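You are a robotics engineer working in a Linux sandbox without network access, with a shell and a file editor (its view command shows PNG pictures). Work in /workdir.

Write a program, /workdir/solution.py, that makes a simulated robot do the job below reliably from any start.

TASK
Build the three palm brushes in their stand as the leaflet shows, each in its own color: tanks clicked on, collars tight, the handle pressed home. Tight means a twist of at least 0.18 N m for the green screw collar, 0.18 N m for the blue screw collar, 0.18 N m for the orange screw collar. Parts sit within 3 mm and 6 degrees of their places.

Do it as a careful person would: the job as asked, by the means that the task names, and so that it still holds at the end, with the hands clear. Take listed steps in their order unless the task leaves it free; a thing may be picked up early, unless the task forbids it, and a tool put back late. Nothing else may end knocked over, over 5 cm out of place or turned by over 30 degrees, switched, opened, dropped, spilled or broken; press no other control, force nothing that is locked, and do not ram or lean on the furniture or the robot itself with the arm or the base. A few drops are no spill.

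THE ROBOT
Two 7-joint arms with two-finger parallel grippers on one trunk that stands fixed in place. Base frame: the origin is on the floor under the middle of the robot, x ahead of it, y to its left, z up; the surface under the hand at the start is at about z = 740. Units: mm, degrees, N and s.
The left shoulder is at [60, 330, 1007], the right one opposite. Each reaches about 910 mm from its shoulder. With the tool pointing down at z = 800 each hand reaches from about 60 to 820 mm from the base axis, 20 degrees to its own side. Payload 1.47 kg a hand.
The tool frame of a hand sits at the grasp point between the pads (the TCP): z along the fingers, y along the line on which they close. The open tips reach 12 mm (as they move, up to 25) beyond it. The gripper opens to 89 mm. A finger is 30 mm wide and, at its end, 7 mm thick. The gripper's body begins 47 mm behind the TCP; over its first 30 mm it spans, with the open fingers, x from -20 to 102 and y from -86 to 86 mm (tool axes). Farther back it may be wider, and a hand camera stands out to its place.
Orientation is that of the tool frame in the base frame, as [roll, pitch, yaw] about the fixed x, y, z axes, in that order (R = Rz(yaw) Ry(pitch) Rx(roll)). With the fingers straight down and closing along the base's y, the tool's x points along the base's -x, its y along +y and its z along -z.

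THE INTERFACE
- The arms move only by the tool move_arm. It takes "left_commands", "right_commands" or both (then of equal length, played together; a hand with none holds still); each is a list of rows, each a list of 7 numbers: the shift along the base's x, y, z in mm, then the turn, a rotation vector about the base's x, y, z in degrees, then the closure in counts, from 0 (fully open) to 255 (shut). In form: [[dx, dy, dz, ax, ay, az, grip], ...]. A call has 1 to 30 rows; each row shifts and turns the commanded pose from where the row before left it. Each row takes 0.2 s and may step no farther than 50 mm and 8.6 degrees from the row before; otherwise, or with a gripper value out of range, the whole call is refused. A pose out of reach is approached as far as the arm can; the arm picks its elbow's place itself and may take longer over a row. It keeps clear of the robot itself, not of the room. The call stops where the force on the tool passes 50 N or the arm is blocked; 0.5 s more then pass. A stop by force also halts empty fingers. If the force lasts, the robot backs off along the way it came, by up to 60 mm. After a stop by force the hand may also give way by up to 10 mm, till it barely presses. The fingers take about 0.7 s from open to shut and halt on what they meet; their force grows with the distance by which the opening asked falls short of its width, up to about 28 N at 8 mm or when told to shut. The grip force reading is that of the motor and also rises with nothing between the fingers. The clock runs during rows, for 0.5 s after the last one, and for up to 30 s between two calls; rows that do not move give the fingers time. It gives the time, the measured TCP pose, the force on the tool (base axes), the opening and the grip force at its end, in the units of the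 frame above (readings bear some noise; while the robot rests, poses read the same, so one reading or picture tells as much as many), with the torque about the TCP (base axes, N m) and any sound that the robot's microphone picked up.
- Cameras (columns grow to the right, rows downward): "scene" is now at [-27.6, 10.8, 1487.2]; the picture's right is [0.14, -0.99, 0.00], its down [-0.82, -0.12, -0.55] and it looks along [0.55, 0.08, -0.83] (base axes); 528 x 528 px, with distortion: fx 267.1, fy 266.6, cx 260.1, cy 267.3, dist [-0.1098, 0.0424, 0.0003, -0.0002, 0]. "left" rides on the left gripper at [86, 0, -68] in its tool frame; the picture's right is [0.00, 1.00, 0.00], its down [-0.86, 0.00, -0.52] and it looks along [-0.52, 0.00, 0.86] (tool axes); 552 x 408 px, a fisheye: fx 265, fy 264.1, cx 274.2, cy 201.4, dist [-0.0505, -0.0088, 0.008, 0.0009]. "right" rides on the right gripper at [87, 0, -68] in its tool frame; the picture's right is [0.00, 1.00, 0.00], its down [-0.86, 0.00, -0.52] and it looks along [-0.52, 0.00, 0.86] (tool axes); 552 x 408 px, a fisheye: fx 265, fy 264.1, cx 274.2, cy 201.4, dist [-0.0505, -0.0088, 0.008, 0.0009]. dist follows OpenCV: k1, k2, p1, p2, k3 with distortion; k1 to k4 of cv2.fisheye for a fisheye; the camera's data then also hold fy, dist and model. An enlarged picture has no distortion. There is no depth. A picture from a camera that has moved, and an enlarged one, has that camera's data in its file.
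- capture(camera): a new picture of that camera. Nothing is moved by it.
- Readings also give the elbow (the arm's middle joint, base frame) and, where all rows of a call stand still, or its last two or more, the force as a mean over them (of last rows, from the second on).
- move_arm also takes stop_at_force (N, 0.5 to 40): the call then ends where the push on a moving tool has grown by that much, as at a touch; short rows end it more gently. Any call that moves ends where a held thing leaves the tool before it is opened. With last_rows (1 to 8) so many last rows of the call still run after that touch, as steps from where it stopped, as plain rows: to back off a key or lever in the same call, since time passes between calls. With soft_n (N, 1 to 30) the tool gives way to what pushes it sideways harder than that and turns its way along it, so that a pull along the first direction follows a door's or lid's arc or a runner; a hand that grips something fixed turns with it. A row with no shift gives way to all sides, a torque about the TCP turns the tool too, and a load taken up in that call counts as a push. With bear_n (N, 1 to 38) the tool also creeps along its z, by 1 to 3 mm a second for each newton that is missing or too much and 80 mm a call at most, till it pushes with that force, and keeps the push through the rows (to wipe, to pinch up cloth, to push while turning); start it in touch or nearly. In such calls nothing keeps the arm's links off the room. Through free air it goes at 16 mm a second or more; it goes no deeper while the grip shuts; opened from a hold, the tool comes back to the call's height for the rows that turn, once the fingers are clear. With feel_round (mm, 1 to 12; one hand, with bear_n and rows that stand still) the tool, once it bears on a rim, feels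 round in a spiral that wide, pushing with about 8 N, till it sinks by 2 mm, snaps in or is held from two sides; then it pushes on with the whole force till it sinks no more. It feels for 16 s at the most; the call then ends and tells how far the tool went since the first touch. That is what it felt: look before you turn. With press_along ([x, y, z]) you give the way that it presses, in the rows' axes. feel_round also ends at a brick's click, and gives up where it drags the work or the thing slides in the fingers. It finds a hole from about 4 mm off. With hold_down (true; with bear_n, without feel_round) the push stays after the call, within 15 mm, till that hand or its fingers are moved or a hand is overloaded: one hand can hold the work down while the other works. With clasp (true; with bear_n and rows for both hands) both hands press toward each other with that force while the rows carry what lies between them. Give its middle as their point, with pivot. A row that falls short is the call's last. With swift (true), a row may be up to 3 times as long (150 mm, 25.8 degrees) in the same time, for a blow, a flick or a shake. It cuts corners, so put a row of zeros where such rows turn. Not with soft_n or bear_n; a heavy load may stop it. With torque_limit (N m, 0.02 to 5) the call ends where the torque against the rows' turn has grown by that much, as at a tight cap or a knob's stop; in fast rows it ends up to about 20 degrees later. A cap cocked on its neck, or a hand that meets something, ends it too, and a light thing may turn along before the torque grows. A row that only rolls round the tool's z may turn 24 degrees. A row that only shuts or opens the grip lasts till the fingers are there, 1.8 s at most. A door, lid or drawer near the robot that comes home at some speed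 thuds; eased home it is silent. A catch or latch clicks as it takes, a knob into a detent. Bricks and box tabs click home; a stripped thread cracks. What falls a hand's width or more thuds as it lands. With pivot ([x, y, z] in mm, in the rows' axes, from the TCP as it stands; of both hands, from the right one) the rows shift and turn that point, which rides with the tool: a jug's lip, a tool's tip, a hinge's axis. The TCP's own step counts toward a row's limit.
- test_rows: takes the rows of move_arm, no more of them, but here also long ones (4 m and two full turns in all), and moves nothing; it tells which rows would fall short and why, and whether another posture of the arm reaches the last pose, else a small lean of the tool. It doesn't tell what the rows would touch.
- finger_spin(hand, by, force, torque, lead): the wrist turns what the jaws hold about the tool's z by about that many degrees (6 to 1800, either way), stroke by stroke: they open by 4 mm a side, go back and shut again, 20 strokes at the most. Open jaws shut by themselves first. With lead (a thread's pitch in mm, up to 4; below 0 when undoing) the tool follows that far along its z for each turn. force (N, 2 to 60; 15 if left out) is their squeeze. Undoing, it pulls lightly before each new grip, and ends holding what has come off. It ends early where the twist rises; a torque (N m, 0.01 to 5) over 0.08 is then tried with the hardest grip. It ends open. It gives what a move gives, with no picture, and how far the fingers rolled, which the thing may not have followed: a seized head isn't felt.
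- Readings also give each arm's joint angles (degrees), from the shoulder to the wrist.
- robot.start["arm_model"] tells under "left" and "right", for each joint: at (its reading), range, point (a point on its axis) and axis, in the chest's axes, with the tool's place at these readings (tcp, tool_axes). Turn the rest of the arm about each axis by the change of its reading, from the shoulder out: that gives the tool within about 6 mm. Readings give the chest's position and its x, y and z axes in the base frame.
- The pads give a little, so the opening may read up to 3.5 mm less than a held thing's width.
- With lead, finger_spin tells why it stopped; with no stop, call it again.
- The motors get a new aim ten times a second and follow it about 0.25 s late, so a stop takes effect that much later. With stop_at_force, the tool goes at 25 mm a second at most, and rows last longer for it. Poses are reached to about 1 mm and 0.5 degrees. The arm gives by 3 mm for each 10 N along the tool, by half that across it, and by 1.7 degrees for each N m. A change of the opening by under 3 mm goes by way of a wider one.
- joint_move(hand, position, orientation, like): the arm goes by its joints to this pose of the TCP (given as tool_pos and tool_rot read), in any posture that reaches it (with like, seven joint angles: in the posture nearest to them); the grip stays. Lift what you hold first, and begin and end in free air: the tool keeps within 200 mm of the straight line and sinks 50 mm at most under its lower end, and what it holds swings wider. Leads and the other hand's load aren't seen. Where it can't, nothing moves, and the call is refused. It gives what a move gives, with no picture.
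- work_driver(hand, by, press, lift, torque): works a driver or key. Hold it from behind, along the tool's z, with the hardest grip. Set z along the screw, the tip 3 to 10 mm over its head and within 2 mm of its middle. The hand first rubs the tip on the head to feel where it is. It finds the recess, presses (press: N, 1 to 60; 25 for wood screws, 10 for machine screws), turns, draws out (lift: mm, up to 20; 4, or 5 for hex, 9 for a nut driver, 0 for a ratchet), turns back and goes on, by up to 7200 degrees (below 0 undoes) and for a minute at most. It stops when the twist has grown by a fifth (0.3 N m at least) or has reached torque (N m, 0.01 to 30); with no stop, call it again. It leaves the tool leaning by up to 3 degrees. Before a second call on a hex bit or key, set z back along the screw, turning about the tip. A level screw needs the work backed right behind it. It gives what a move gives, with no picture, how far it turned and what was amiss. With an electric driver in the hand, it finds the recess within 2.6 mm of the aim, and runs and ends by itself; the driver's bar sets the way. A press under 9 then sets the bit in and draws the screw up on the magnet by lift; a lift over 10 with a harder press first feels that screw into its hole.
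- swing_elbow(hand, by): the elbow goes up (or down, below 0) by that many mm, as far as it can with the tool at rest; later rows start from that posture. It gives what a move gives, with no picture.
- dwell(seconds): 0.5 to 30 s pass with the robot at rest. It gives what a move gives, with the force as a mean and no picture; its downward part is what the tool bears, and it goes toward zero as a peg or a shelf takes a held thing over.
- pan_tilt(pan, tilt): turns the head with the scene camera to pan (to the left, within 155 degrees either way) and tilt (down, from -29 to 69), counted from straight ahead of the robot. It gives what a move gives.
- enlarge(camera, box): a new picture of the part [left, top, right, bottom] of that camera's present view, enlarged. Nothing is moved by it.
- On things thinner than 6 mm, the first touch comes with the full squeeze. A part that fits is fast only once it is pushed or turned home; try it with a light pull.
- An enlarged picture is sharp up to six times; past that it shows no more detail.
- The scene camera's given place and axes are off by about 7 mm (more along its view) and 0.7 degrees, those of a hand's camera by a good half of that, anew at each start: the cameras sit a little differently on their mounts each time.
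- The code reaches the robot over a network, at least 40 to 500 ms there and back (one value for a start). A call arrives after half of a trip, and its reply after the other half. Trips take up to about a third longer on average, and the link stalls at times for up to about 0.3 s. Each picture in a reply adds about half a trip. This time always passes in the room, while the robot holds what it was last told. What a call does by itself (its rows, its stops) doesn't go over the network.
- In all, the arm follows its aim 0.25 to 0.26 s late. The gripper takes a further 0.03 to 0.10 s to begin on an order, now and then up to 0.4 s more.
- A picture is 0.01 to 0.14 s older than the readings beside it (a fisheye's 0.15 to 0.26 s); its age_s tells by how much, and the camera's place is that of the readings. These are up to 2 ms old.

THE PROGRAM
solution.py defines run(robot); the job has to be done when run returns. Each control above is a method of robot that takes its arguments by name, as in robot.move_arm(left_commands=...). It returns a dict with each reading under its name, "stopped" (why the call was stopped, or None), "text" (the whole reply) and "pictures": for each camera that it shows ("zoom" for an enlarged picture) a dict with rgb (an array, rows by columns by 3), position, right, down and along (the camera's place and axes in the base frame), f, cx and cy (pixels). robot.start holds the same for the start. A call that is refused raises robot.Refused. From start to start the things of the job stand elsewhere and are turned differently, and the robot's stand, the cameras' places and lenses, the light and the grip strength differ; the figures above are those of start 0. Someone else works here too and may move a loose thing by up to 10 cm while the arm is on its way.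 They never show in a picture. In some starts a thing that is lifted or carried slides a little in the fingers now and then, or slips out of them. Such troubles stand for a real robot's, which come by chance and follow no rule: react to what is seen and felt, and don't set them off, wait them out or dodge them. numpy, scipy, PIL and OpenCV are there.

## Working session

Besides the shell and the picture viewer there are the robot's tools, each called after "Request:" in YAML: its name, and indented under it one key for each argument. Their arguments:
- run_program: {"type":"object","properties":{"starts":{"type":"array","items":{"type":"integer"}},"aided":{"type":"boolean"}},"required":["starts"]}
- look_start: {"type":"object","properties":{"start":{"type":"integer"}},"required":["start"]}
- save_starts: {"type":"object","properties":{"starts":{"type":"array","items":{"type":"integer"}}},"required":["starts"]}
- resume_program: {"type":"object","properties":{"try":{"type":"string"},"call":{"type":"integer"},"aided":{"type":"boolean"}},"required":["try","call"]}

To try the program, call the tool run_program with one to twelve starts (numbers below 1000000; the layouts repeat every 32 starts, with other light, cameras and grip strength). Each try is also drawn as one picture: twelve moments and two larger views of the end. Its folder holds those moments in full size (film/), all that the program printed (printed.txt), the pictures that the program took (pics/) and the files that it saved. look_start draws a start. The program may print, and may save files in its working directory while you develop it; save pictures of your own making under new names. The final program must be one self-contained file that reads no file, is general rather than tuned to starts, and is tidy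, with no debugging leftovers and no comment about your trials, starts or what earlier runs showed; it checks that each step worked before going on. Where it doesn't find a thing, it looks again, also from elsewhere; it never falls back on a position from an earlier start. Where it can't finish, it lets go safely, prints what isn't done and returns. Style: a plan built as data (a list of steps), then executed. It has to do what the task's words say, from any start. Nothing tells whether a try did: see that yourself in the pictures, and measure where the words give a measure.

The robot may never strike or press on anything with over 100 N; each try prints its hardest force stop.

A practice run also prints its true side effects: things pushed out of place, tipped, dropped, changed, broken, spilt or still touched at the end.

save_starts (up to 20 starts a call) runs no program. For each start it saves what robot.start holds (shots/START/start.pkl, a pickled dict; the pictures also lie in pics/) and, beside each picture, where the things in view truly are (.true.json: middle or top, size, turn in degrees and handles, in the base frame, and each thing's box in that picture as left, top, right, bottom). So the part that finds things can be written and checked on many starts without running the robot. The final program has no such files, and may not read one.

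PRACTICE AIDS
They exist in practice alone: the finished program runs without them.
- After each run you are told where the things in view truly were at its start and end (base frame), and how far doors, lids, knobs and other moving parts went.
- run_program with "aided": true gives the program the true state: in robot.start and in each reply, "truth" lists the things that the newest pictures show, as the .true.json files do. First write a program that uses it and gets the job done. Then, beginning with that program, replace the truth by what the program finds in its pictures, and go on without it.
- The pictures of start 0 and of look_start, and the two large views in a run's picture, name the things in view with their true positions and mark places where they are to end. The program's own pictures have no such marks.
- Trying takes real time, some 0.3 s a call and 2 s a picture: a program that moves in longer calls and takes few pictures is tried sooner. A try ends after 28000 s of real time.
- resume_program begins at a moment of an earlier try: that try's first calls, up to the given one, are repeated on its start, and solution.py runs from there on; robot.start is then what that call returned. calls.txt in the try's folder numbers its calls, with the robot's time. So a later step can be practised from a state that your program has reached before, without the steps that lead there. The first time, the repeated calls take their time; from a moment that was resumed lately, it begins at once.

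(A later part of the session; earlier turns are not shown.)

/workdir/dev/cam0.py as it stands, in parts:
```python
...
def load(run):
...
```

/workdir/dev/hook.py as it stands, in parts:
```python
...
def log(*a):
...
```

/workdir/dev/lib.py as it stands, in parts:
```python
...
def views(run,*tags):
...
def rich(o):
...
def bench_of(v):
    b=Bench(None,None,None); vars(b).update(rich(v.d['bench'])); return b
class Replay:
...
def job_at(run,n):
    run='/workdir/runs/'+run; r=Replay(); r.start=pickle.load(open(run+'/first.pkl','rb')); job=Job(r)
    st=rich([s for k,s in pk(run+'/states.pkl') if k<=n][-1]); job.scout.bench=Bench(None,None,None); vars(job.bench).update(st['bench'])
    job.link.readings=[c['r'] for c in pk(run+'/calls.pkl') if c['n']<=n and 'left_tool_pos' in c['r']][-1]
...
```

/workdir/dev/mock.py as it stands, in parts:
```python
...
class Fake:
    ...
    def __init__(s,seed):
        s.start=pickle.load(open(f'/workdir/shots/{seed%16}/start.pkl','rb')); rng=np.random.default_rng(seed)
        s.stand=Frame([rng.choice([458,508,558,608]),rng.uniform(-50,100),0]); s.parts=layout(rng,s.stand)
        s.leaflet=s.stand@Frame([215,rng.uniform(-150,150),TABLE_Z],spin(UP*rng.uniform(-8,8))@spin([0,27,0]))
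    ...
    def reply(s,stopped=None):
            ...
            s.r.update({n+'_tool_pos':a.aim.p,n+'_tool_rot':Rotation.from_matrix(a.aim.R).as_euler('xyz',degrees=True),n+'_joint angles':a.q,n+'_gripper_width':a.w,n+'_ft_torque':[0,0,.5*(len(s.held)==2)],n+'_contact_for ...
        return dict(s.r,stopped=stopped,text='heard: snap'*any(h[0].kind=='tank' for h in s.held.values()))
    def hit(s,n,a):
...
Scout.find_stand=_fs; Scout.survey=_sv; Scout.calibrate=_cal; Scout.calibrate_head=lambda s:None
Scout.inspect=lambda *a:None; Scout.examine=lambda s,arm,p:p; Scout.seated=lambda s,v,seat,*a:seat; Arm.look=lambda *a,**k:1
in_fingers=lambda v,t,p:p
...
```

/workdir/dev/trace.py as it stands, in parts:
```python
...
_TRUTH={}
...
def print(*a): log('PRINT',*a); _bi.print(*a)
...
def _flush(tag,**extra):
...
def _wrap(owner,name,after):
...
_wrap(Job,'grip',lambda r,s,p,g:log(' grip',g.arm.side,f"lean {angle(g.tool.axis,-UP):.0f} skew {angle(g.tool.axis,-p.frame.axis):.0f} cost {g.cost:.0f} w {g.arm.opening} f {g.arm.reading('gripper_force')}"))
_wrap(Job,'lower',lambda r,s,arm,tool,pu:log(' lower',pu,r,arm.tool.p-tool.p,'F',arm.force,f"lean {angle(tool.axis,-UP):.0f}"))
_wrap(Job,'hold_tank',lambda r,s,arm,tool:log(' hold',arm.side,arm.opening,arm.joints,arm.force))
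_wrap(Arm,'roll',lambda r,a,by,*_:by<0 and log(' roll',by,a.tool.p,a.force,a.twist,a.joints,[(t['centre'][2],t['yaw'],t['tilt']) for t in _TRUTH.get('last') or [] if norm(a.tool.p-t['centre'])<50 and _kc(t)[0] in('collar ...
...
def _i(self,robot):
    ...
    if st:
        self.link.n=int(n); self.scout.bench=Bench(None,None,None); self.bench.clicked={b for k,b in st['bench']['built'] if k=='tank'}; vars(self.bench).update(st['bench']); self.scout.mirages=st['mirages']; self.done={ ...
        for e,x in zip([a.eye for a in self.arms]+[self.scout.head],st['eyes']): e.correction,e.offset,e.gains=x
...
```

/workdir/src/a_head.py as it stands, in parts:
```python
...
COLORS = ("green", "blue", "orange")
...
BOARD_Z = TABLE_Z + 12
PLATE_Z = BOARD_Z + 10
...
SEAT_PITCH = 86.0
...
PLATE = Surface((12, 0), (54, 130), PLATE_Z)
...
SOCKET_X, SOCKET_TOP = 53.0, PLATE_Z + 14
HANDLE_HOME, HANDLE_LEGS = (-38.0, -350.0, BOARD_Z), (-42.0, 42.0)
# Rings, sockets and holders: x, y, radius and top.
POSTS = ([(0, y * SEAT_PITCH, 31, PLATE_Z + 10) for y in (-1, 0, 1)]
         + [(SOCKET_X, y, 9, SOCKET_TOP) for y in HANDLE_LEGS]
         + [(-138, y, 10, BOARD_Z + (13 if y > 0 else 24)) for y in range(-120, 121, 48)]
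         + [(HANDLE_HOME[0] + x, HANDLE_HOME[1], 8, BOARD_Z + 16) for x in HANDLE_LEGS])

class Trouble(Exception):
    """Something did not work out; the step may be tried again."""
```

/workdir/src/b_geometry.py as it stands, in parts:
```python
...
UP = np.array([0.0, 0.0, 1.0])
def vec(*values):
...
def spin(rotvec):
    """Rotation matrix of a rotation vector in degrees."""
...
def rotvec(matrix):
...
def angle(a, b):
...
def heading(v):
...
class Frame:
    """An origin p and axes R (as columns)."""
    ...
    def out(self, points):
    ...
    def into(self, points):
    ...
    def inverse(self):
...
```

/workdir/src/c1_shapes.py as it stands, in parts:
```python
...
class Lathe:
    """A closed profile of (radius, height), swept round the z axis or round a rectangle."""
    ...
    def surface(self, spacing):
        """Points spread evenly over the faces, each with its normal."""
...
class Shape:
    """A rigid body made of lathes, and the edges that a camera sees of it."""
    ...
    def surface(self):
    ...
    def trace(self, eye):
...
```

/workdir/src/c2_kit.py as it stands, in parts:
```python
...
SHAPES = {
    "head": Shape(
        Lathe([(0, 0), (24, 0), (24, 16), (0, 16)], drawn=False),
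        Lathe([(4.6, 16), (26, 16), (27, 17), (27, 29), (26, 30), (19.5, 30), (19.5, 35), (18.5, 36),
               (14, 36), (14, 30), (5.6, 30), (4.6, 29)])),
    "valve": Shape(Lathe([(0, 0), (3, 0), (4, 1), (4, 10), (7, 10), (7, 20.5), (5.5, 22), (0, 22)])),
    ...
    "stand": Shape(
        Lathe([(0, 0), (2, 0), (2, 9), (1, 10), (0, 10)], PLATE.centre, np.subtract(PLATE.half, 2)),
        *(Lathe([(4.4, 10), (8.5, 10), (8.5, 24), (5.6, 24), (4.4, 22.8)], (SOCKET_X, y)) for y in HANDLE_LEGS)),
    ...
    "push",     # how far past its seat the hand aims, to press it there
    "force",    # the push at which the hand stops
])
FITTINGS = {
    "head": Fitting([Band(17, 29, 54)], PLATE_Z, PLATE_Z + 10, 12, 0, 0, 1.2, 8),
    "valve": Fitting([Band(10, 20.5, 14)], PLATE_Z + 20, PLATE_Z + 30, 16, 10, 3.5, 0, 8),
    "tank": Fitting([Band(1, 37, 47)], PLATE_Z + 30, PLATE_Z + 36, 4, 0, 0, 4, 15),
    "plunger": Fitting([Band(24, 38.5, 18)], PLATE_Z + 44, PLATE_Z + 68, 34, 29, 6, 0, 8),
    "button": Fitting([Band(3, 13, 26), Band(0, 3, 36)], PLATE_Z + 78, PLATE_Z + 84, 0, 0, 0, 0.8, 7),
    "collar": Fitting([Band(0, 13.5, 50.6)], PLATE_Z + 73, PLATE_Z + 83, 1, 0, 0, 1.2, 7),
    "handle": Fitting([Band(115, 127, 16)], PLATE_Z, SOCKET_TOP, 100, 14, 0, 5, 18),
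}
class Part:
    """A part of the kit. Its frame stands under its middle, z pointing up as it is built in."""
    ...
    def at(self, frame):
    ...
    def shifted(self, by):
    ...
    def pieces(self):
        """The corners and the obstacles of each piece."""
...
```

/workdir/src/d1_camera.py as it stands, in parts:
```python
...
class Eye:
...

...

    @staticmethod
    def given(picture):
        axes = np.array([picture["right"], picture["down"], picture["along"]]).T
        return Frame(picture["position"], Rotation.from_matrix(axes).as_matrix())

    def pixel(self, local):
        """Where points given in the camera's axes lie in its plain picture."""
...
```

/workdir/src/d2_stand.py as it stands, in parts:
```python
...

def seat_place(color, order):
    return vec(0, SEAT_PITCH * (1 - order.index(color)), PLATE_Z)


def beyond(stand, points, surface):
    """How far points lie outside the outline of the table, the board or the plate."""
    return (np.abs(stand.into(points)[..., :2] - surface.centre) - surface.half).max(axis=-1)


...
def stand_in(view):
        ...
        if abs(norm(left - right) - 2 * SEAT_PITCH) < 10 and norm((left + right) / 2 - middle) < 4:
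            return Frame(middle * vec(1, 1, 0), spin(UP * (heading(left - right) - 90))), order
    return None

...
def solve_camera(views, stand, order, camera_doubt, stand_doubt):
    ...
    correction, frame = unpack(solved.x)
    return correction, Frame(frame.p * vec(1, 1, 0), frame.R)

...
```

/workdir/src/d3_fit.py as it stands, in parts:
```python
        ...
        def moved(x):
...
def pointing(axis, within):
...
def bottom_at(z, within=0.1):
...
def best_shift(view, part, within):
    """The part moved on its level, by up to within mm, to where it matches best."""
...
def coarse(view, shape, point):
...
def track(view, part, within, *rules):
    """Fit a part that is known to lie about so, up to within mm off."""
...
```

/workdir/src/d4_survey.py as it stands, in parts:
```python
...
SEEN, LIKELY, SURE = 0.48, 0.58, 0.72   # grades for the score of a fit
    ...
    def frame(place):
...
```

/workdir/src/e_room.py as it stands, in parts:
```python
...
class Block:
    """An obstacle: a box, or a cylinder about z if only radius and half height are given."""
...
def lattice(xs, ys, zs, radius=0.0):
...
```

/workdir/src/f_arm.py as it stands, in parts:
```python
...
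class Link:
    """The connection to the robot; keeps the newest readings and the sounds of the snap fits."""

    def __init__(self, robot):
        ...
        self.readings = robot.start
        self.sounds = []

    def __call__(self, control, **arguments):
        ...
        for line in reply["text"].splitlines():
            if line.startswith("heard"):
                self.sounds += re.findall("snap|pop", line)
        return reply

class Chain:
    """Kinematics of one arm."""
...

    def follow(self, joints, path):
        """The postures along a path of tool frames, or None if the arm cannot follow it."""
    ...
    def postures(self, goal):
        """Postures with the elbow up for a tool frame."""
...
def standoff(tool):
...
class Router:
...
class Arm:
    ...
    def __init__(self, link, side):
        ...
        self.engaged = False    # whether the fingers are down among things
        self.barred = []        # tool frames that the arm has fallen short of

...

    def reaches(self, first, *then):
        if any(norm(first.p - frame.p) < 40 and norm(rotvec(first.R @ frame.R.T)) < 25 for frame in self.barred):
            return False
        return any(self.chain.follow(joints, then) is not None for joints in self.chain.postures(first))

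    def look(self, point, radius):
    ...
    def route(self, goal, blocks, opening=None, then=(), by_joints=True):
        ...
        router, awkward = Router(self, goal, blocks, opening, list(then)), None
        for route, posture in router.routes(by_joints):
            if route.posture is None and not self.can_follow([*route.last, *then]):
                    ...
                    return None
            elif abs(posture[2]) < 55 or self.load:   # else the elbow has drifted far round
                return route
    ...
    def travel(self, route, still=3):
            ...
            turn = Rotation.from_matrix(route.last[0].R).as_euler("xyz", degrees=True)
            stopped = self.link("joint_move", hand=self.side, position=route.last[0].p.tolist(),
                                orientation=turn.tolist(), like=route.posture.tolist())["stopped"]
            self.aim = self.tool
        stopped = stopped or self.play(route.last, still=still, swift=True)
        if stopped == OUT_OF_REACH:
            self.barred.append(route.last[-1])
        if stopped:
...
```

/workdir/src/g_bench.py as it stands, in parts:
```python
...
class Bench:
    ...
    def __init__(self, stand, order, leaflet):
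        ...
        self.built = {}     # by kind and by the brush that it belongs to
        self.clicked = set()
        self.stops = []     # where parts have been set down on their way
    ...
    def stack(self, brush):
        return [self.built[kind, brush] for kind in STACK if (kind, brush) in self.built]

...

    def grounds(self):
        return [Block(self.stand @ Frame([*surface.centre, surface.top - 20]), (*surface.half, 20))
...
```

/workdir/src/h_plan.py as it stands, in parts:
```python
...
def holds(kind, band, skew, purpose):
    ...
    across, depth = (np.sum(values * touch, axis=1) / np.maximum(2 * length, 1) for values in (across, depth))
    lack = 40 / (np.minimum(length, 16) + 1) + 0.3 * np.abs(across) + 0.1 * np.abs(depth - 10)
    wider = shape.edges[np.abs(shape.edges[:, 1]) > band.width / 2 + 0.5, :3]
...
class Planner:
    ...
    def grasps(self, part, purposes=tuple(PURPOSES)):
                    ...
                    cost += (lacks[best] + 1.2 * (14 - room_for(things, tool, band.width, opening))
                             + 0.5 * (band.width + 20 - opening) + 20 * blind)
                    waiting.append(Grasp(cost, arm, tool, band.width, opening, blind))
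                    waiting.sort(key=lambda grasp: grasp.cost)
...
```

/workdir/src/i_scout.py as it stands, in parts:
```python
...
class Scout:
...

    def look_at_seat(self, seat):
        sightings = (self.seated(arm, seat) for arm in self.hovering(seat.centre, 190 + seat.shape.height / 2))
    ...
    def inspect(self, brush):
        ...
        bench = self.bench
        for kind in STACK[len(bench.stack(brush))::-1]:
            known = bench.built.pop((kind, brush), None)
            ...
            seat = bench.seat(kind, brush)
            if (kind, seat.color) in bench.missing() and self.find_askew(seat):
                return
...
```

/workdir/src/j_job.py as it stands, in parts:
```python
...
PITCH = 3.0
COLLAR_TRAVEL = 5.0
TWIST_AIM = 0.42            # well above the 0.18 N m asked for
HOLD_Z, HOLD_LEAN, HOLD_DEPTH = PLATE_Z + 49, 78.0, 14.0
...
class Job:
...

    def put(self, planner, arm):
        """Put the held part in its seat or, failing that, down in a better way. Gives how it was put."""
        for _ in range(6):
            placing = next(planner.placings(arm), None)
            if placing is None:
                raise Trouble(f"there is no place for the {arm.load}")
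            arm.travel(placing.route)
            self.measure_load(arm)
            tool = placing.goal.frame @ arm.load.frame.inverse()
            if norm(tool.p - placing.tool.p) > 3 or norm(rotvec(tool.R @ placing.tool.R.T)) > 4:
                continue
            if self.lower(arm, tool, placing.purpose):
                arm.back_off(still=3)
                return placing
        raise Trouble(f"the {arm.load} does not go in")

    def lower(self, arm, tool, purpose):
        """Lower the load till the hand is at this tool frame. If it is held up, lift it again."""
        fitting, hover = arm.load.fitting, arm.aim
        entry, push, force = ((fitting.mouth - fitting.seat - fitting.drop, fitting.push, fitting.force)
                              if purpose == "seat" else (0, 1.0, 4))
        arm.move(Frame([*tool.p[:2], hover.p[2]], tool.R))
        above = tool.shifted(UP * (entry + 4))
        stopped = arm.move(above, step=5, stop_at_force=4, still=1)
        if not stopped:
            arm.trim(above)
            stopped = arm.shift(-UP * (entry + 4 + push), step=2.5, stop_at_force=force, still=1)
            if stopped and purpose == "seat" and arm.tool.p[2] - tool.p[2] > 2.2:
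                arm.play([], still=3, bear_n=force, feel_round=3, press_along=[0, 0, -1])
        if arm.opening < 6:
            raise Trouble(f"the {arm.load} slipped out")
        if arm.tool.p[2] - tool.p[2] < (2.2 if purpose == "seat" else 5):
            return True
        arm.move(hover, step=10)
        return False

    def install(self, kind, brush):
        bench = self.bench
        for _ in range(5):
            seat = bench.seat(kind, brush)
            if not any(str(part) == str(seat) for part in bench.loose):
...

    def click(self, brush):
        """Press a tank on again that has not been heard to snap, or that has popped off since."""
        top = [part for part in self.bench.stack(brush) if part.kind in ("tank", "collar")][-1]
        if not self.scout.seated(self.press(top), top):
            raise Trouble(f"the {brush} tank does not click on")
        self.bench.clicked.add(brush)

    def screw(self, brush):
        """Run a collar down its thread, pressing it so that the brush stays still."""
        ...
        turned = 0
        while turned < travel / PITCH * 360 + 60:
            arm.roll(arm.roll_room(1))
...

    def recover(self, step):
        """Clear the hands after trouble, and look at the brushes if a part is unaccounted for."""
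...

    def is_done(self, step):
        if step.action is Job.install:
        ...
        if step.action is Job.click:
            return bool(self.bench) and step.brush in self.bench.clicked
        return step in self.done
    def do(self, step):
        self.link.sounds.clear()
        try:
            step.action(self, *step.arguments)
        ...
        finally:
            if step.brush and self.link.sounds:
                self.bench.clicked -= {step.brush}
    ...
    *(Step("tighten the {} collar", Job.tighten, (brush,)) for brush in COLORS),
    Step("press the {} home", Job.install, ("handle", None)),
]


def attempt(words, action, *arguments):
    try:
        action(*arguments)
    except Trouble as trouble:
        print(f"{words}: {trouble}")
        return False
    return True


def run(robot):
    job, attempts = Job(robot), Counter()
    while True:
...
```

View /workdir/tmp/m.png

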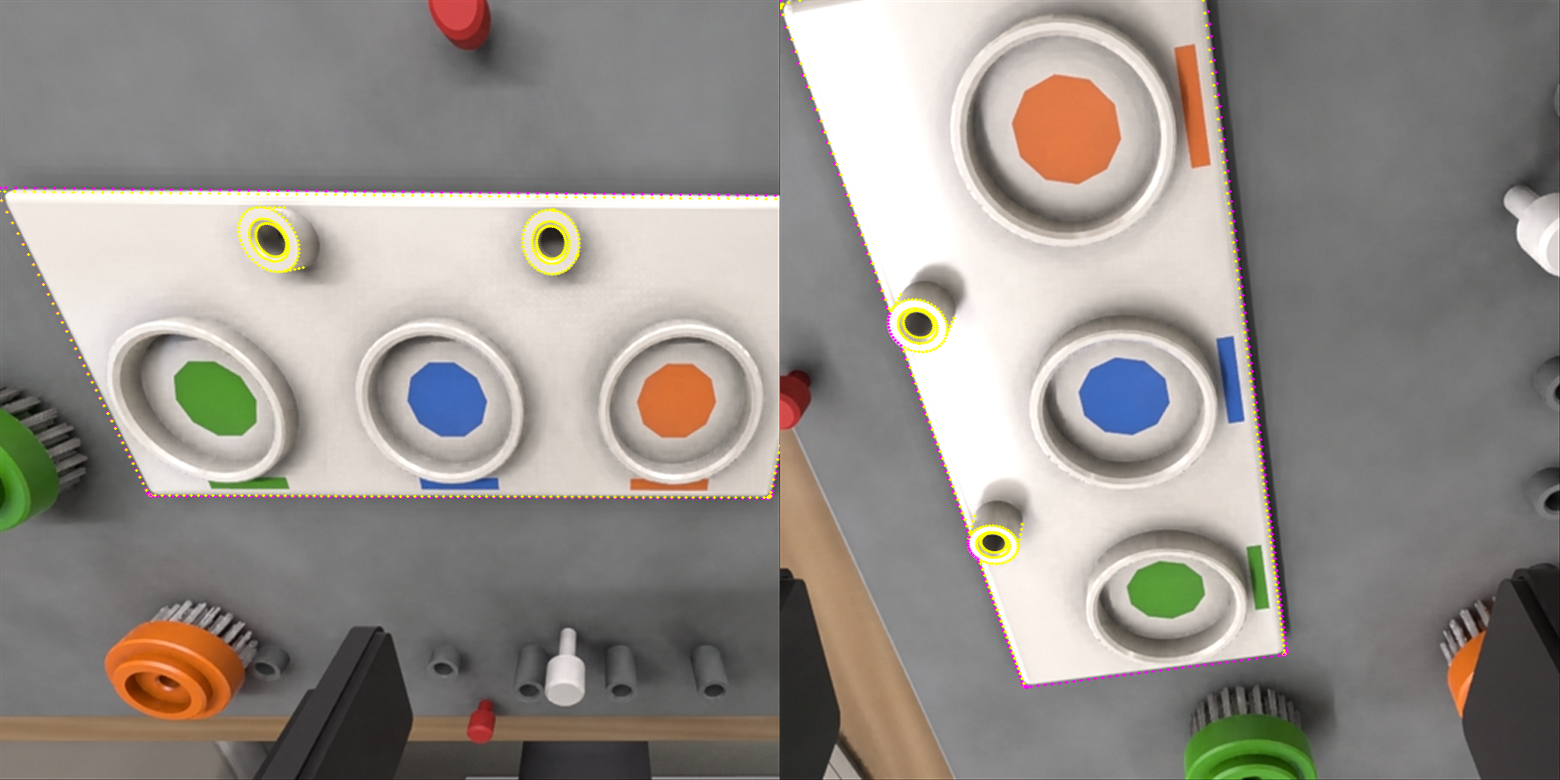

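```bash
cd /workdir && python3 - <<'E'
exec(open('/workdir/dev/lib.py').read())
VV=[]
for run in ('021_start0','021_start8'):
  job=job_at(run,100)
  for i,v in enumerate(views('runs/'+run,'cal')[:14]):
    v.camera=v.camera@job.arms[i//7].eye.correction; VV.append((v,bench_of(v)))
for c,hx,hy in ((2,54,130),(3,54,130),(2.5,54,130),(2.5,54,129.5),(3,54.5,130)):
    SHAPES['stand']=Shape(Lathe([(0,0),(3.3-c,0),(3.3,c),(3.3,10-c),(3.3-c,10),(0,10)],PLATE.centre,(hx-3.3,hy-3.3)),*SHAPES['stand'].pieces[1:])
    E=[]
    for v,b in VV[::2]:
        p=Part('stand','white',b.stand.shifted(UP*BOARD_Z),shows_from=0); q=track(v,p,10,pointing(UP,.05),bottom_at(BOARD_Z,.02)); E.append([q.score,*(q.frame.p-p.frame.p)[:2],q.frame.yaw-p.frame.yaw])
    E=np.array(E)*10; print(c,hx,hy,E.mean(0),E.std(0))
E
grep -n "stand\.\|stand @\|\.stand" src/*.py | grep -v "^src/d2" | cut -c1-170
```

```text
2 54 130 [7.7 0.7 0.8 0.1] [0.6 1.9 2.7 0.5]
3 54 130 [ 7.9 -0.3  1.6  0.1] [0.6 1.3 6.3 0.4]
2.5 54 130 [ 7.9 -0.2  1.   0.2] [0.6 1.1 3.5 0.4]
2.5 54 129.5 [ 7.9 -0.2  2.3 -0.1] [0.6 1.2 6.6 0.8]
3 54.5 130 [7.3 2.  1.8 0.2] [0.8 5.4 6.9 0.4]
src/d4_survey.py:15:        return stand @ Frame([*place[:2], TABLE_Z], spin(UP * place[2]) @ spin([0, LEAFLET_LEAN, 0]))
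src/g_bench.py:18:        self.stand, self.order, self.leaflet = stand, order, leaflet
src/g_bench.py:37:            place, axes = self.stand.out([SOCKET_X, 0, 0]), self.stand.R @ spin(UP * 90)
src/g_bench.py:40:            place, axes = wide[-1].centre if wide else self.seat_centre(brush), self.stand.R
src/g_bench.py:44:        return self.stand.out(seat_place(brush, self.order))
src/g_bench.py:47:        return [Block(self.stand @ Frame([*surface.centre, surface.top - 20]), (*surface.half, 20))
src/g_bench.py:54:        blocks += [Block(self.stand @ Frame([x, y, top - 15]), (radius, 15)) for x, y, radius, top in POSTS]
src/g_bench.py:78:        grid = self.stand.out(lattice(np.arange(-165, 100, 20), np.arange(-300, 520, 20), [BOARD_Z + 8])[:, :3])
src/g_bench.py:83:            grounds = grounds_near(self.stand, grid[i], 42)
src/i_scout.py:77:                    leaflet = leaflet_in(self.from_head(stand.out([200, 0, PLATE_Z]), 420), stand)
src/i_scout.py:80:                        self.bench.loose = self.handle_in(self.from_head(stand.out(HANDLE_HOME), 240))
src/i_scout.py:86:        eye, middle = arm.eye, bench.stand.out([0, 0, PLATE_Z])
src/i_scout.py:90:            if self.hover(arm, bench.stand.out([0, y, PLATE_Z]), distance, [yaw], lean):
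src/i_scout.py:96:        eye.gains = np.median([grey_gains(view, bench.stand) for view in views], axis=0)
src/i_scout.py:99:        eye.correction, bench.stand = solve_camera(views, bench.stand, bench.order, 4, 20)
src/i_scout.py:105:        view = self.from_head(bench.stand.out([0, 0, PLATE_Z]), 240)
src/i_scout.py:106:        self.head.correction, _ = solve_camera([view], bench.stand, bench.order, 8, 0.05)
src/i_scout.py:108:        bench.leaflet = leaflet_in(self.from_head(bench.stand.out([200, 0, PLATE_Z]), 420), bench.stand) or bench.leaflet
src/i_scout.py:112:        home = self.bench.stand @ Frame(HANDLE_HOME)
src/i_scout.py:123:        found = parts_in(views, [want for want in bench.missing() if want[0] != "handle"], bench.stand)
src/i_scout.py:139:                bench.loose += self.handle_in(self.from_head(bench.stand.out(HANDLE_HOME) + UP * 65, 140))
src/i_scout.py:140:            for part in self.add_missing([self.from_head(bench.stand.out([*tile, PLATE_Z]), 240) for tile in tiles], SEEN):
src/i_scout.py:146:                self.search_round(bench.stand.out([*place, BOARD_Z]), 160, 300)
src/i_scout.py:156:                found = [search(view, part.kind, part.color, view.project(part.centre), bench.stand, raised)]
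src/i_scout.py:158:                    found += parts_in([view], [(part.kind, part.color)], bench.stand)
src/i_scout.py:203:            part = max((search(view, seat.kind, seat.color, view.project(seat.centre + UP * up), self.bench.stand,
src/j_job.py:173:        """Bring the open fingers of the nearer hand down on both sides of a part in the stand."""
src/j_job.py:247:        width, ahead = collar.fitting.bands[0].width, bench.stand.yaw
```

```bash
cd /workdir && python3 - <<'E'
exec(open('tools/sub.py').read())
sub('src/c2_kit.py','Lathe([(0, 0), (2, 0), (2, 9), (1, 10), (0, 10)], PLATE.centre, np.subtract(PLATE.half, 2)),','Lathe([(0, 0), (0.8, 0), (3, 2.2), (3, 7.8), (0.8, 10), (0, 10)], PLATE.centre, np.subtract(PLATE.half, 3)),')
between('src/a_head.py','# Rings, sockets','\n\nclass Trouble','''# The stand's rings and sockets, and the board's holders: x, y, radius and top.
RINGS = ([(0, y * SEAT_PITCH, 31, PLATE_Z + 10) for y in (-1, 0, 1)]
         + [(SOCKET_X, y, 9, SOCKET_TOP) for y in HANDLE_LEGS])
HOLDERS = ([(-138, y, 10, BOARD_Z + (13 if y > 0 else 24)) for y in range(-120, 121, 48)]
           + [(HANDLE_HOME[0] + x, HANDLE_HOME[1], 8, BOARD_Z + 16) for x in HANDLE_LEGS])
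''')
S='src/d2_stand.py'
sub(S,'''def seat_place(''','''class Stand(Frame):
    """The stand's frame. home is where it stood at first, which tells where the board and the table lie."""

    def __init__(self, frame, home=None):
        super().__init__(frame.p * vec(1, 1, 0), spin(UP * frame.yaw))
        self.home = home or Frame(self.p, self.R)

    def frame_of(self, surface):
        return self if surface is PLATE else self.home


def seat_place(''')
sub(S,'np.abs(stand.into(points)','np.abs(stand.frame_of(surface).into(points)')
sub(S,'return Frame(middle * vec(1, 1, 0), spin(UP * (heading(left - right) - 90))), order','return Stand(Frame(middle, spin(UP * (heading(left - right) - 90)))), order')
sub(S,'    return correction, Frame(frame.p * vec(1, 1, 0), frame.R)','    return correction, Stand(frame, Stand(frame) @ stand.inverse() @ stand.home)')
G='src/g_bench.py'
sub(G,'Block(self.stand @ Frame([*surface.centre','Block(self.stand.frame_of(surface) @ Frame([*surface.centre')
sub(G,'''        blocks += [Block(self.stand @ Frame([x, y, top - 15]), (radius, 15)) for x, y, radius, top in POSTS]
''','''        blocks += [Block(frame @ Frame([x, y, top - 15]), (radius, 15))
                   for frame, posts in ((self.stand, RINGS), (self.stand.home, HOLDERS)) for x, y, radius, top in posts]
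''')
sub(G,'grid = self.stand.out(lattice(np.arange(-165, 100, 20), np.arange(-300, 520, 20), [BOARD_Z + 8])[:, :3])','grid = self.stand.home.out(lattice(range(-165, 100, 20), range(-300, 520, 20), [BOARD_Z + 8])[:, :3])')
sub(G,'''    def grounds(self):''','''    def move_stand(self, frame):
        stand = Stand(frame, self.stand.home)
        self.built = {place: part.at(stand @ self.stand.inverse() @ part.frame) for place, part in self.built.items()}
        self.stand = stand

    def grounds(self):''')
sub(G,'''        return [self.built[kind, brush] for kind in STACK if (kind, brush) in self.built]''','''        return [self.built[kind, brush] for kind in FITTINGS if (kind, brush) in self.built]''')
I='src/i_scout.py'
sub(I,'home = self.bench.stand @ Frame(HANDLE_HOME)','home = self.bench.stand.home @ Frame(HANDLE_HOME)')
sub(I,'bench.stand.out(HANDLE_HOME) + UP','bench.stand.home.out(HANDLE_HOME) + UP')
sub(I,'''    def look_at_seat''','''    def follow_stand(self):
        """Measure the stand again, by its outline: it is loose and may have been moved."""
        bench, flat = self.bench, (pointing(UP, 0.05), bottom_at(BOARD_Z, 0.02))
        for arm in self.hovering(bench.stand.out([0, 0, PLATE_Z]), 330):
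            known = Part("stand", "white", bench.stand.shifted(UP * BOARD_Z), shows_from=0)
            view = arm.look(known.centre, 165)
            bench.hide_in(view)
            found = track(view, known, 10, *flat)
            if found.score > LIKELY:
                if norm(found.corners - known.corners, axis=1).max() > 0.9:
                    bench.move_stand(found.frame)
                return
            view = arm.look(known.centre, 260)
            small = coarse(view, known.shape, known.centre)
            starts = [known.at(known.frame @ Frame([x, y, 0], spin(UP * turn))) for turn in range(-15, 16, 3)
                      for x, y in itertools.product((-90, -30, 30, 90), repeat=2)]
            found = max((best_shift(small, start, 35) for start in starts), key=lambda part: part.score)
            found = track(view, found, 5, *flat)
            if found.score > 0.4:
                bench.move_stand(found.frame)
        raise Trouble("the stand is not seen well")

    def look_at_seat''')
sub(I,'''        for kind in STACK[len(bench.stack(brush))::-1]:''','''        for kind in STACK[len(bench.stack(brush))::-1] if brush else ["handle"]:''')
sub(I,'''            if (kind, seat.color) in bench.missing() and self.find_askew(seat):''','''            if brush and (kind, seat.color) in bench.missing() and self.find_askew(seat):''')

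A='src/f_arm.py'
sub(A,'''    def follow(self''','''    @staticmethod
    def natural(joints):
        """Whether neither the shoulder, the elbow nor the wrist is turned far round."""
        return bool(np.all(np.abs(joints[:5:2]) < [100, 55, 100]))

    def follow(self''')
sub(A,'''    def reaches(self, first, *then):
''','''    def reaches(self, first, *then, at_ease=False):
''')
sub(A,'''        return any(self.chain.follow(joints, then) is not None for joints in self.chain.postures(first))''','''        return any(self.chain.follow(joints, then) is not None for joints in self.chain.postures(first)
                   if Chain.natural(joints) or not at_ease)''')
sub(A,'''            elif abs(posture[2]) < 55 or self.load:   # else the elbow has drifted far round''','''            elif Chain.natural(posture) or self.load:''')
sub(A,'router.routes(by_joints):','router.routes(by_joints and not self.stiff):')
sub(A,'''        self.barred = []  ''','''        self.stiff = False      # whether a move by the joints has just been refused
        self.barred = []  ''')
sub(A,'''            stopped = self.link("joint_move"''','''            self.stiff = True
            stopped = self.link("joint_move"''')
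sub(A,'''        stopped = stopped or self.play(route.last, still=still, swift=True)
''','''        stopped = stopped or self.play(route.last, still=still, swift=True)
        self.stiff = False
''')
H='src/h_plan.py'
sub(H,'0.1 * np.abs(depth - 10)','0.1 * np.abs(depth - 16)')
sub(H,'''+ 0.5 * (band.width + 20 - opening) + 20 * blind)''','''+ 0.5 * (band.width + 20 - opening) + 20 * blind
                             + 40 * (not arm.reaches(standoff(tool), tool, at_ease=True)))''')
J='src/j_job.py'
sub(J,'TWIST_AIM = 0.42 ','PRESS_FORCE = 18.0\nTWIST_AIM = 0.45 ')
sub(J,'travel / PITCH * 360 + 60','travel / PITCH * 360 - 30')
between(J,'    def put(','    def install','''    def put(self, planner, arm):
        """Put the held part in its seat or, failing that, down in a better way. Gives how it was put."""
        held_up = 0
        for _ in range(8):
            placing = next(planner.placings(arm), None)
            if placing is None:
                raise Trouble(f"there is no place for the {arm.load}")
            if not attempt(f"carry the {arm.load}", arm.travel, placing.route):
                self.measure_load(arm)
                continue
            self.measure_load(arm)
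            tool = placing.goal.frame @ arm.load.frame.inverse()
            if norm(tool.p - placing.tool.p) > 3 or norm(rotvec(tool.R @ placing.tool.R.T)) > 4:
                continue
            arm.move(Frame([*tool.p[:2], arm.aim.p[2]], tool.R))
            hover = arm.aim
            if self.insert(arm, tool, held_up > 0) if placing.purpose == "seat" else self.set_down(arm, tool):
                arm.back_off(still=3)
                return placing
            arm.move(hover, step=10, still=3)
            self.measure_load(arm)
            held_up += 1
            if held_up > 2 * (placing.purpose == "seat"):
                break
        raise Trouble(f"the {arm.load} does not go down")

    def set_down(self, arm, tool):
        """Lower the load till it stands on the ground. Gives whether it got that far."""
        if not arm.move(tool.shifted(UP * 6), step=5, stop_at_force=4, still=1):
            arm.trim(tool.shifted(UP * 6), within=0.8)
            arm.shift(-UP * 7.5, step=2.5, stop_at_force=4, still=1)
        return arm.tool.p[2] - tool.p[2] < 5

    def insert(self, arm, tool, by_feel):
        """Lower the load into its seat, the hand going to this tool frame. Gives whether it went in."""
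        fitting = arm.load.fitting

        def is_in():
            return self.link.snapped if fitting.snaps else arm.tool.p[2] - tool.p[2] < 2.2

        entry = fitting.mouth - fitting.seat - fitting.drop + 4
        self.link.snapped = None if fitting.snaps else self.link.snapped
        if arm.move(tool.shifted(UP * entry), step=5, stop_at_force=4, still=1):
            return is_in()
        arm.trim(tool.shifted(UP * entry))
        stopped = arm.shift(-UP * (entry + fitting.push), step=2.5, stop_at_force=fitting.force, still=1)
        if fitting.snaps and not stopped and not is_in():
            stopped = arm.shift(-UP * 5, step=2.5, stop_at_force=fitting.force / 2, still=1)
        if stopped and by_feel and not is_in() and arm.opening > 6:
            arm.play([], still=3, bear_n=fitting.force, feel_round=3, press_along=[0, 0, -1])
        return is_in()

''')
sub(A,'        self.sounds = []\n','        self.snapped = None     # True after the sound of a snap fit going home, False after one coming apart\n')
sub(A,'''            if line.startswith("heard"):
                self.sounds += re.findall("snap|pop", line)
''','''            for sound in re.findall("snap|pop", line) * line.startswith("heard"):
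                self.snapped = sound == "snap"
''')
sub(A,' and the sounds of the snap fits.','.')
sub(J,'        self.link.sounds.clear()\n','        self.link.snapped = None\n')
between(J,'            if step.brush and self.link.sounds','\n\n# ----','''            if self.link.snapped is not None:
                self.bench.clicked[step.brush] = self.link.snapped
''')
sub(G,'self.clicked = set()','self.clicked = {}    # by brush, whether its tank is clicked on; None stands for the handle')
sub(J,'step.brush in self.bench.clicked','self.bench.clicked.get(step.brush)')
between(J,'    def click','    def screw','''    def click(self, brush):
        """Press a tank or the handle home again that has not been heard to snap, or has popped off since."""
        top = [part for part in self.bench.stack(brush) if part.shape.radius > 20][-1]
        if not self.scout.seated(self.press(top), top):
            raise Trouble(f"the {top} does not go down")
        self.bench.clicked[brush] = True

''')
between(J,'    def recover','    def is_done','''    def check(self, *brushes):
        """Look at the stand and at what is built in it."""
        self.scout.follow_stand()
        for brush in brushes:
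            self.scout.inspect(brush)

    def recover(self, step):
        """After trouble, clear the hands and look at what may have changed."""
        self.clear_hands()
        if step.arguments:
            self.check(*[step.brush] * (step.action is not Job.install or bool(self.bench.missing())))

''')
sub(J,'''    Step("press the {} home", Job.install, ("handle", None)),
''','''    Step("check the brushes", lambda job: job.check(*COLORS)),
    Step("put in the {}", Job.install, ("handle", None)),
    Step("press the handle home", Job.click, (None,)),
    Step("check the handle", lambda job: job.check(None)),
''')
s=open(J).read(); i=s.index('def attempt('); j=s.index('def run(')
open(J,'w').write(s[:i]+s[j:])
open('src/a_head.py','a').write('''

def attempt(words, action, *arguments):
    """Do something; if there is trouble, say so and give False."""
    try:
        action(*arguments)
    except Trouble as trouble:
        print(f"{words}: {trouble}")
        return False
    return True
''')
K='src/c2_kit.py'
sub(K,'''    "force",    # the push at which the hand stops
])''','''    "force",    # the push at which the hand stops
    "snaps",    # whether it is heard to snap home
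], defaults=[False])''')
sub(K,'0, 0, 4, 15),','0, 0, 4, 15, True),'); sub(K,'0, 5, 18),','0, 5, 18, True),')
T='dev/trace.py'
between(T,"_wrap(Job,'lower'","_wrap(Job,'hold_tank'","""_wrap(Job,'insert',lambda r,s,arm,tool,fe:log(' insert',fe and 'feel' or '',r,arm.tool.p-tool.p,'F',arm.force,f"lean {angle(tool.axis,-UP):.0f}"))
_wrap(Job,'set_down',lambda r,s,arm,tool:log(' set_down',r,arm.tool.p-tool.p,'F',arm.force,f"lean {angle(tool.axis,-UP):.0f}"))
_wrap(Job,'set_aside',lambda r,s,arm:log(' set_aside',arm.tool.p))
_wrap(Scout,'follow_stand',lambda r,s:(log(' stand',_TRUTH['track'].score,_TRUTH['track'].frame.p,_TRUTH['track'].frame.yaw,'using',s.bench.stand.p,'home',s.bench.stand.home.p),_flush('follow',found=_TRUTH['track'])))
""")
sub(T,"self.bench.clicked={b for k,b in st['bench']['built'] if k=='tank'}; vars(self.bench).update(st['bench']);","vars(self.bench).update(st['bench']); self.bench.clicked={b:True for k,b in st['bench']['built'] if k=='tank'}; self.bench.stand=Stand(self.bench.stand);")
sub(T,"self.done={s for s in PLAN if str(s) in st['done']}","self.done={s for s in PLAN if str(s) in st['done']}")
sub('dev/lib.py',"vars(b).update(rich(v.d['bench'])); return b","vars(b).update(rich(v.d['bench'])); b.stand=Stand(b.stand); return b")
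sub('dev/lib.py',"vars(job.bench).update(st['bench'])","vars(job.bench).update(st['bench']); job.bench.stand=Stand(job.bench.stand)")
M='dev/mock.py'
sub(M,'in POSTS]','in RINGS+HOLDERS]'); sub(M,'s.stand=Frame([rng.choice([458,508,558,608]),rng.uniform(-50,100),0])','s.stand=Stand(Frame([rng.choice([458,508,558,608]),rng.uniform(-50,100),0]))')
sub(M,"h[0].kind=='tank'","h[0].fitting.snaps"); sub(M,"Scout.inspect=lambda *a:None;","Scout.inspect=Scout.follow_stand=lambda *a:None;")
E
(python3 dev/mock.py 1 5 7 > tmp/a.txt 2>&1 & python3 dev/mock.py 8 10 11 > tmp/b.txt 2>&1; wait); cat tmp/a.txt tmp/b.txt | cut -c1-170 | uniq -c
```

```text
      1 put in the valve of the blue brush: there is no place for the red valve
      1 All three brushes are built and the handle is home.
      1 1 [508.   92.6   0. ] clock 816 picks 23 jm 9 cpu 45
      1 put in the valve of the blue brush: there is no way to grasp the red valve
      6 put in the valve of the orange brush: there is no way to grasp the red valve
      1 Not done: put in the valve of the orange brush; put in the tank of the orange brush; click on the orange tank; put in the plunger of the orange brush; put in the button o
      1 5 [558.   71.2   0. ] clock 523 picks 13 jm 7 cpu 29
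      6 put in the valve of the orange brush: the red valve could not be set upright
      1 Not done: put in the valve of the orange brush; put in the tank of the orange brush; click on the orange tank; put in the plunger of the orange brush; put in the button o
      1 7 [608.   84.6   0. ] clock 1076 picks 46 jm 6 cpu 104
      6 put in the valve of the orange brush: there is no way to grasp the red valve
      1 Not done: put in the valve of the orange brush; put in the tank of the orange brush; click on the orange tank; put in the plunger of the orange brush; put in the button o
      1 8 [558.   98.1   0. ] clock 544 picks 15 jm 6 cpu 31
      1 put in the plunger of the green brush: there is no way to grasp the white plunger
      6 put in the plunger of the orange brush: there is no way to grasp the white plunger
      1 Not done: put in the plunger of the orange brush; put in the button of the orange brush; put in the collar of the orange brush; screw down the orange collar; tighten the 
      1 10 [608.  -18.8   0. ] clock 682 picks 18 jm 12 cpu 57
      6 put in the valve of the orange brush: there is no way to grasp the red valve
      1 Not done: put in the valve of the orange brush; put in the tank of the orange brush; click on the orange tank; put in the plunger of the orange brush; put in the button o
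      1 11 [458.   24.9   0. ] clock 574 picks 16 jm 7 cpu 85
```

```bash
cd /workdir && ls src dev tools && wc -l src/* && cat tools/build.sh
```

```text
dev:
base0.py
cal0.py
cam0.py
collect1.py
heldstat.py
hfit.py
hook.py
jm.py
lib.py
mock.py
old.py
prof0.py
seatstat.py
t.py
tight1.py
tight2.py
tight3.py
trace.py
ts.py

src:
a_head.py
b_geometry.py
c1_shapes.py
c2_kit.py
d1_camera.py
d2_stand.py
d3_fit.py
d4_survey.py
e_room.py
f_arm.py
g_bench.py
h_plan.py
i_scout.py
j_job.py

tools:
build.sh
calls.py
mont.py
show.py
sub.py
truth.py
    55 src/a_head.py
    98 src/b_geometry.py
   121 src/c1_shapes.py
   127 src/c2_kit.py
   191 src/d1_camera.py
   132 src/d2_stand.py
   201 src/d3_fit.py
    75 src/d4_survey.py
    86 src/e_room.py
   406 src/f_arm.py
    93 src/g_bench.py
   160 src/h_plan.py
   231 src/i_scout.py
   383 src/j_job.py
  2359 total
#!/bin/bash
cd /workdir; python3 - "$@" <<'PY'
import sys,glob
s='\n\n'.join(open(f).read() for f in sorted(glob.glob('src/*.py')))
for f in sys.argv[1:]: s+=open(f).read()
compile(s,'solution.py','exec'); open('solution.py','w').write(s)
PY
```

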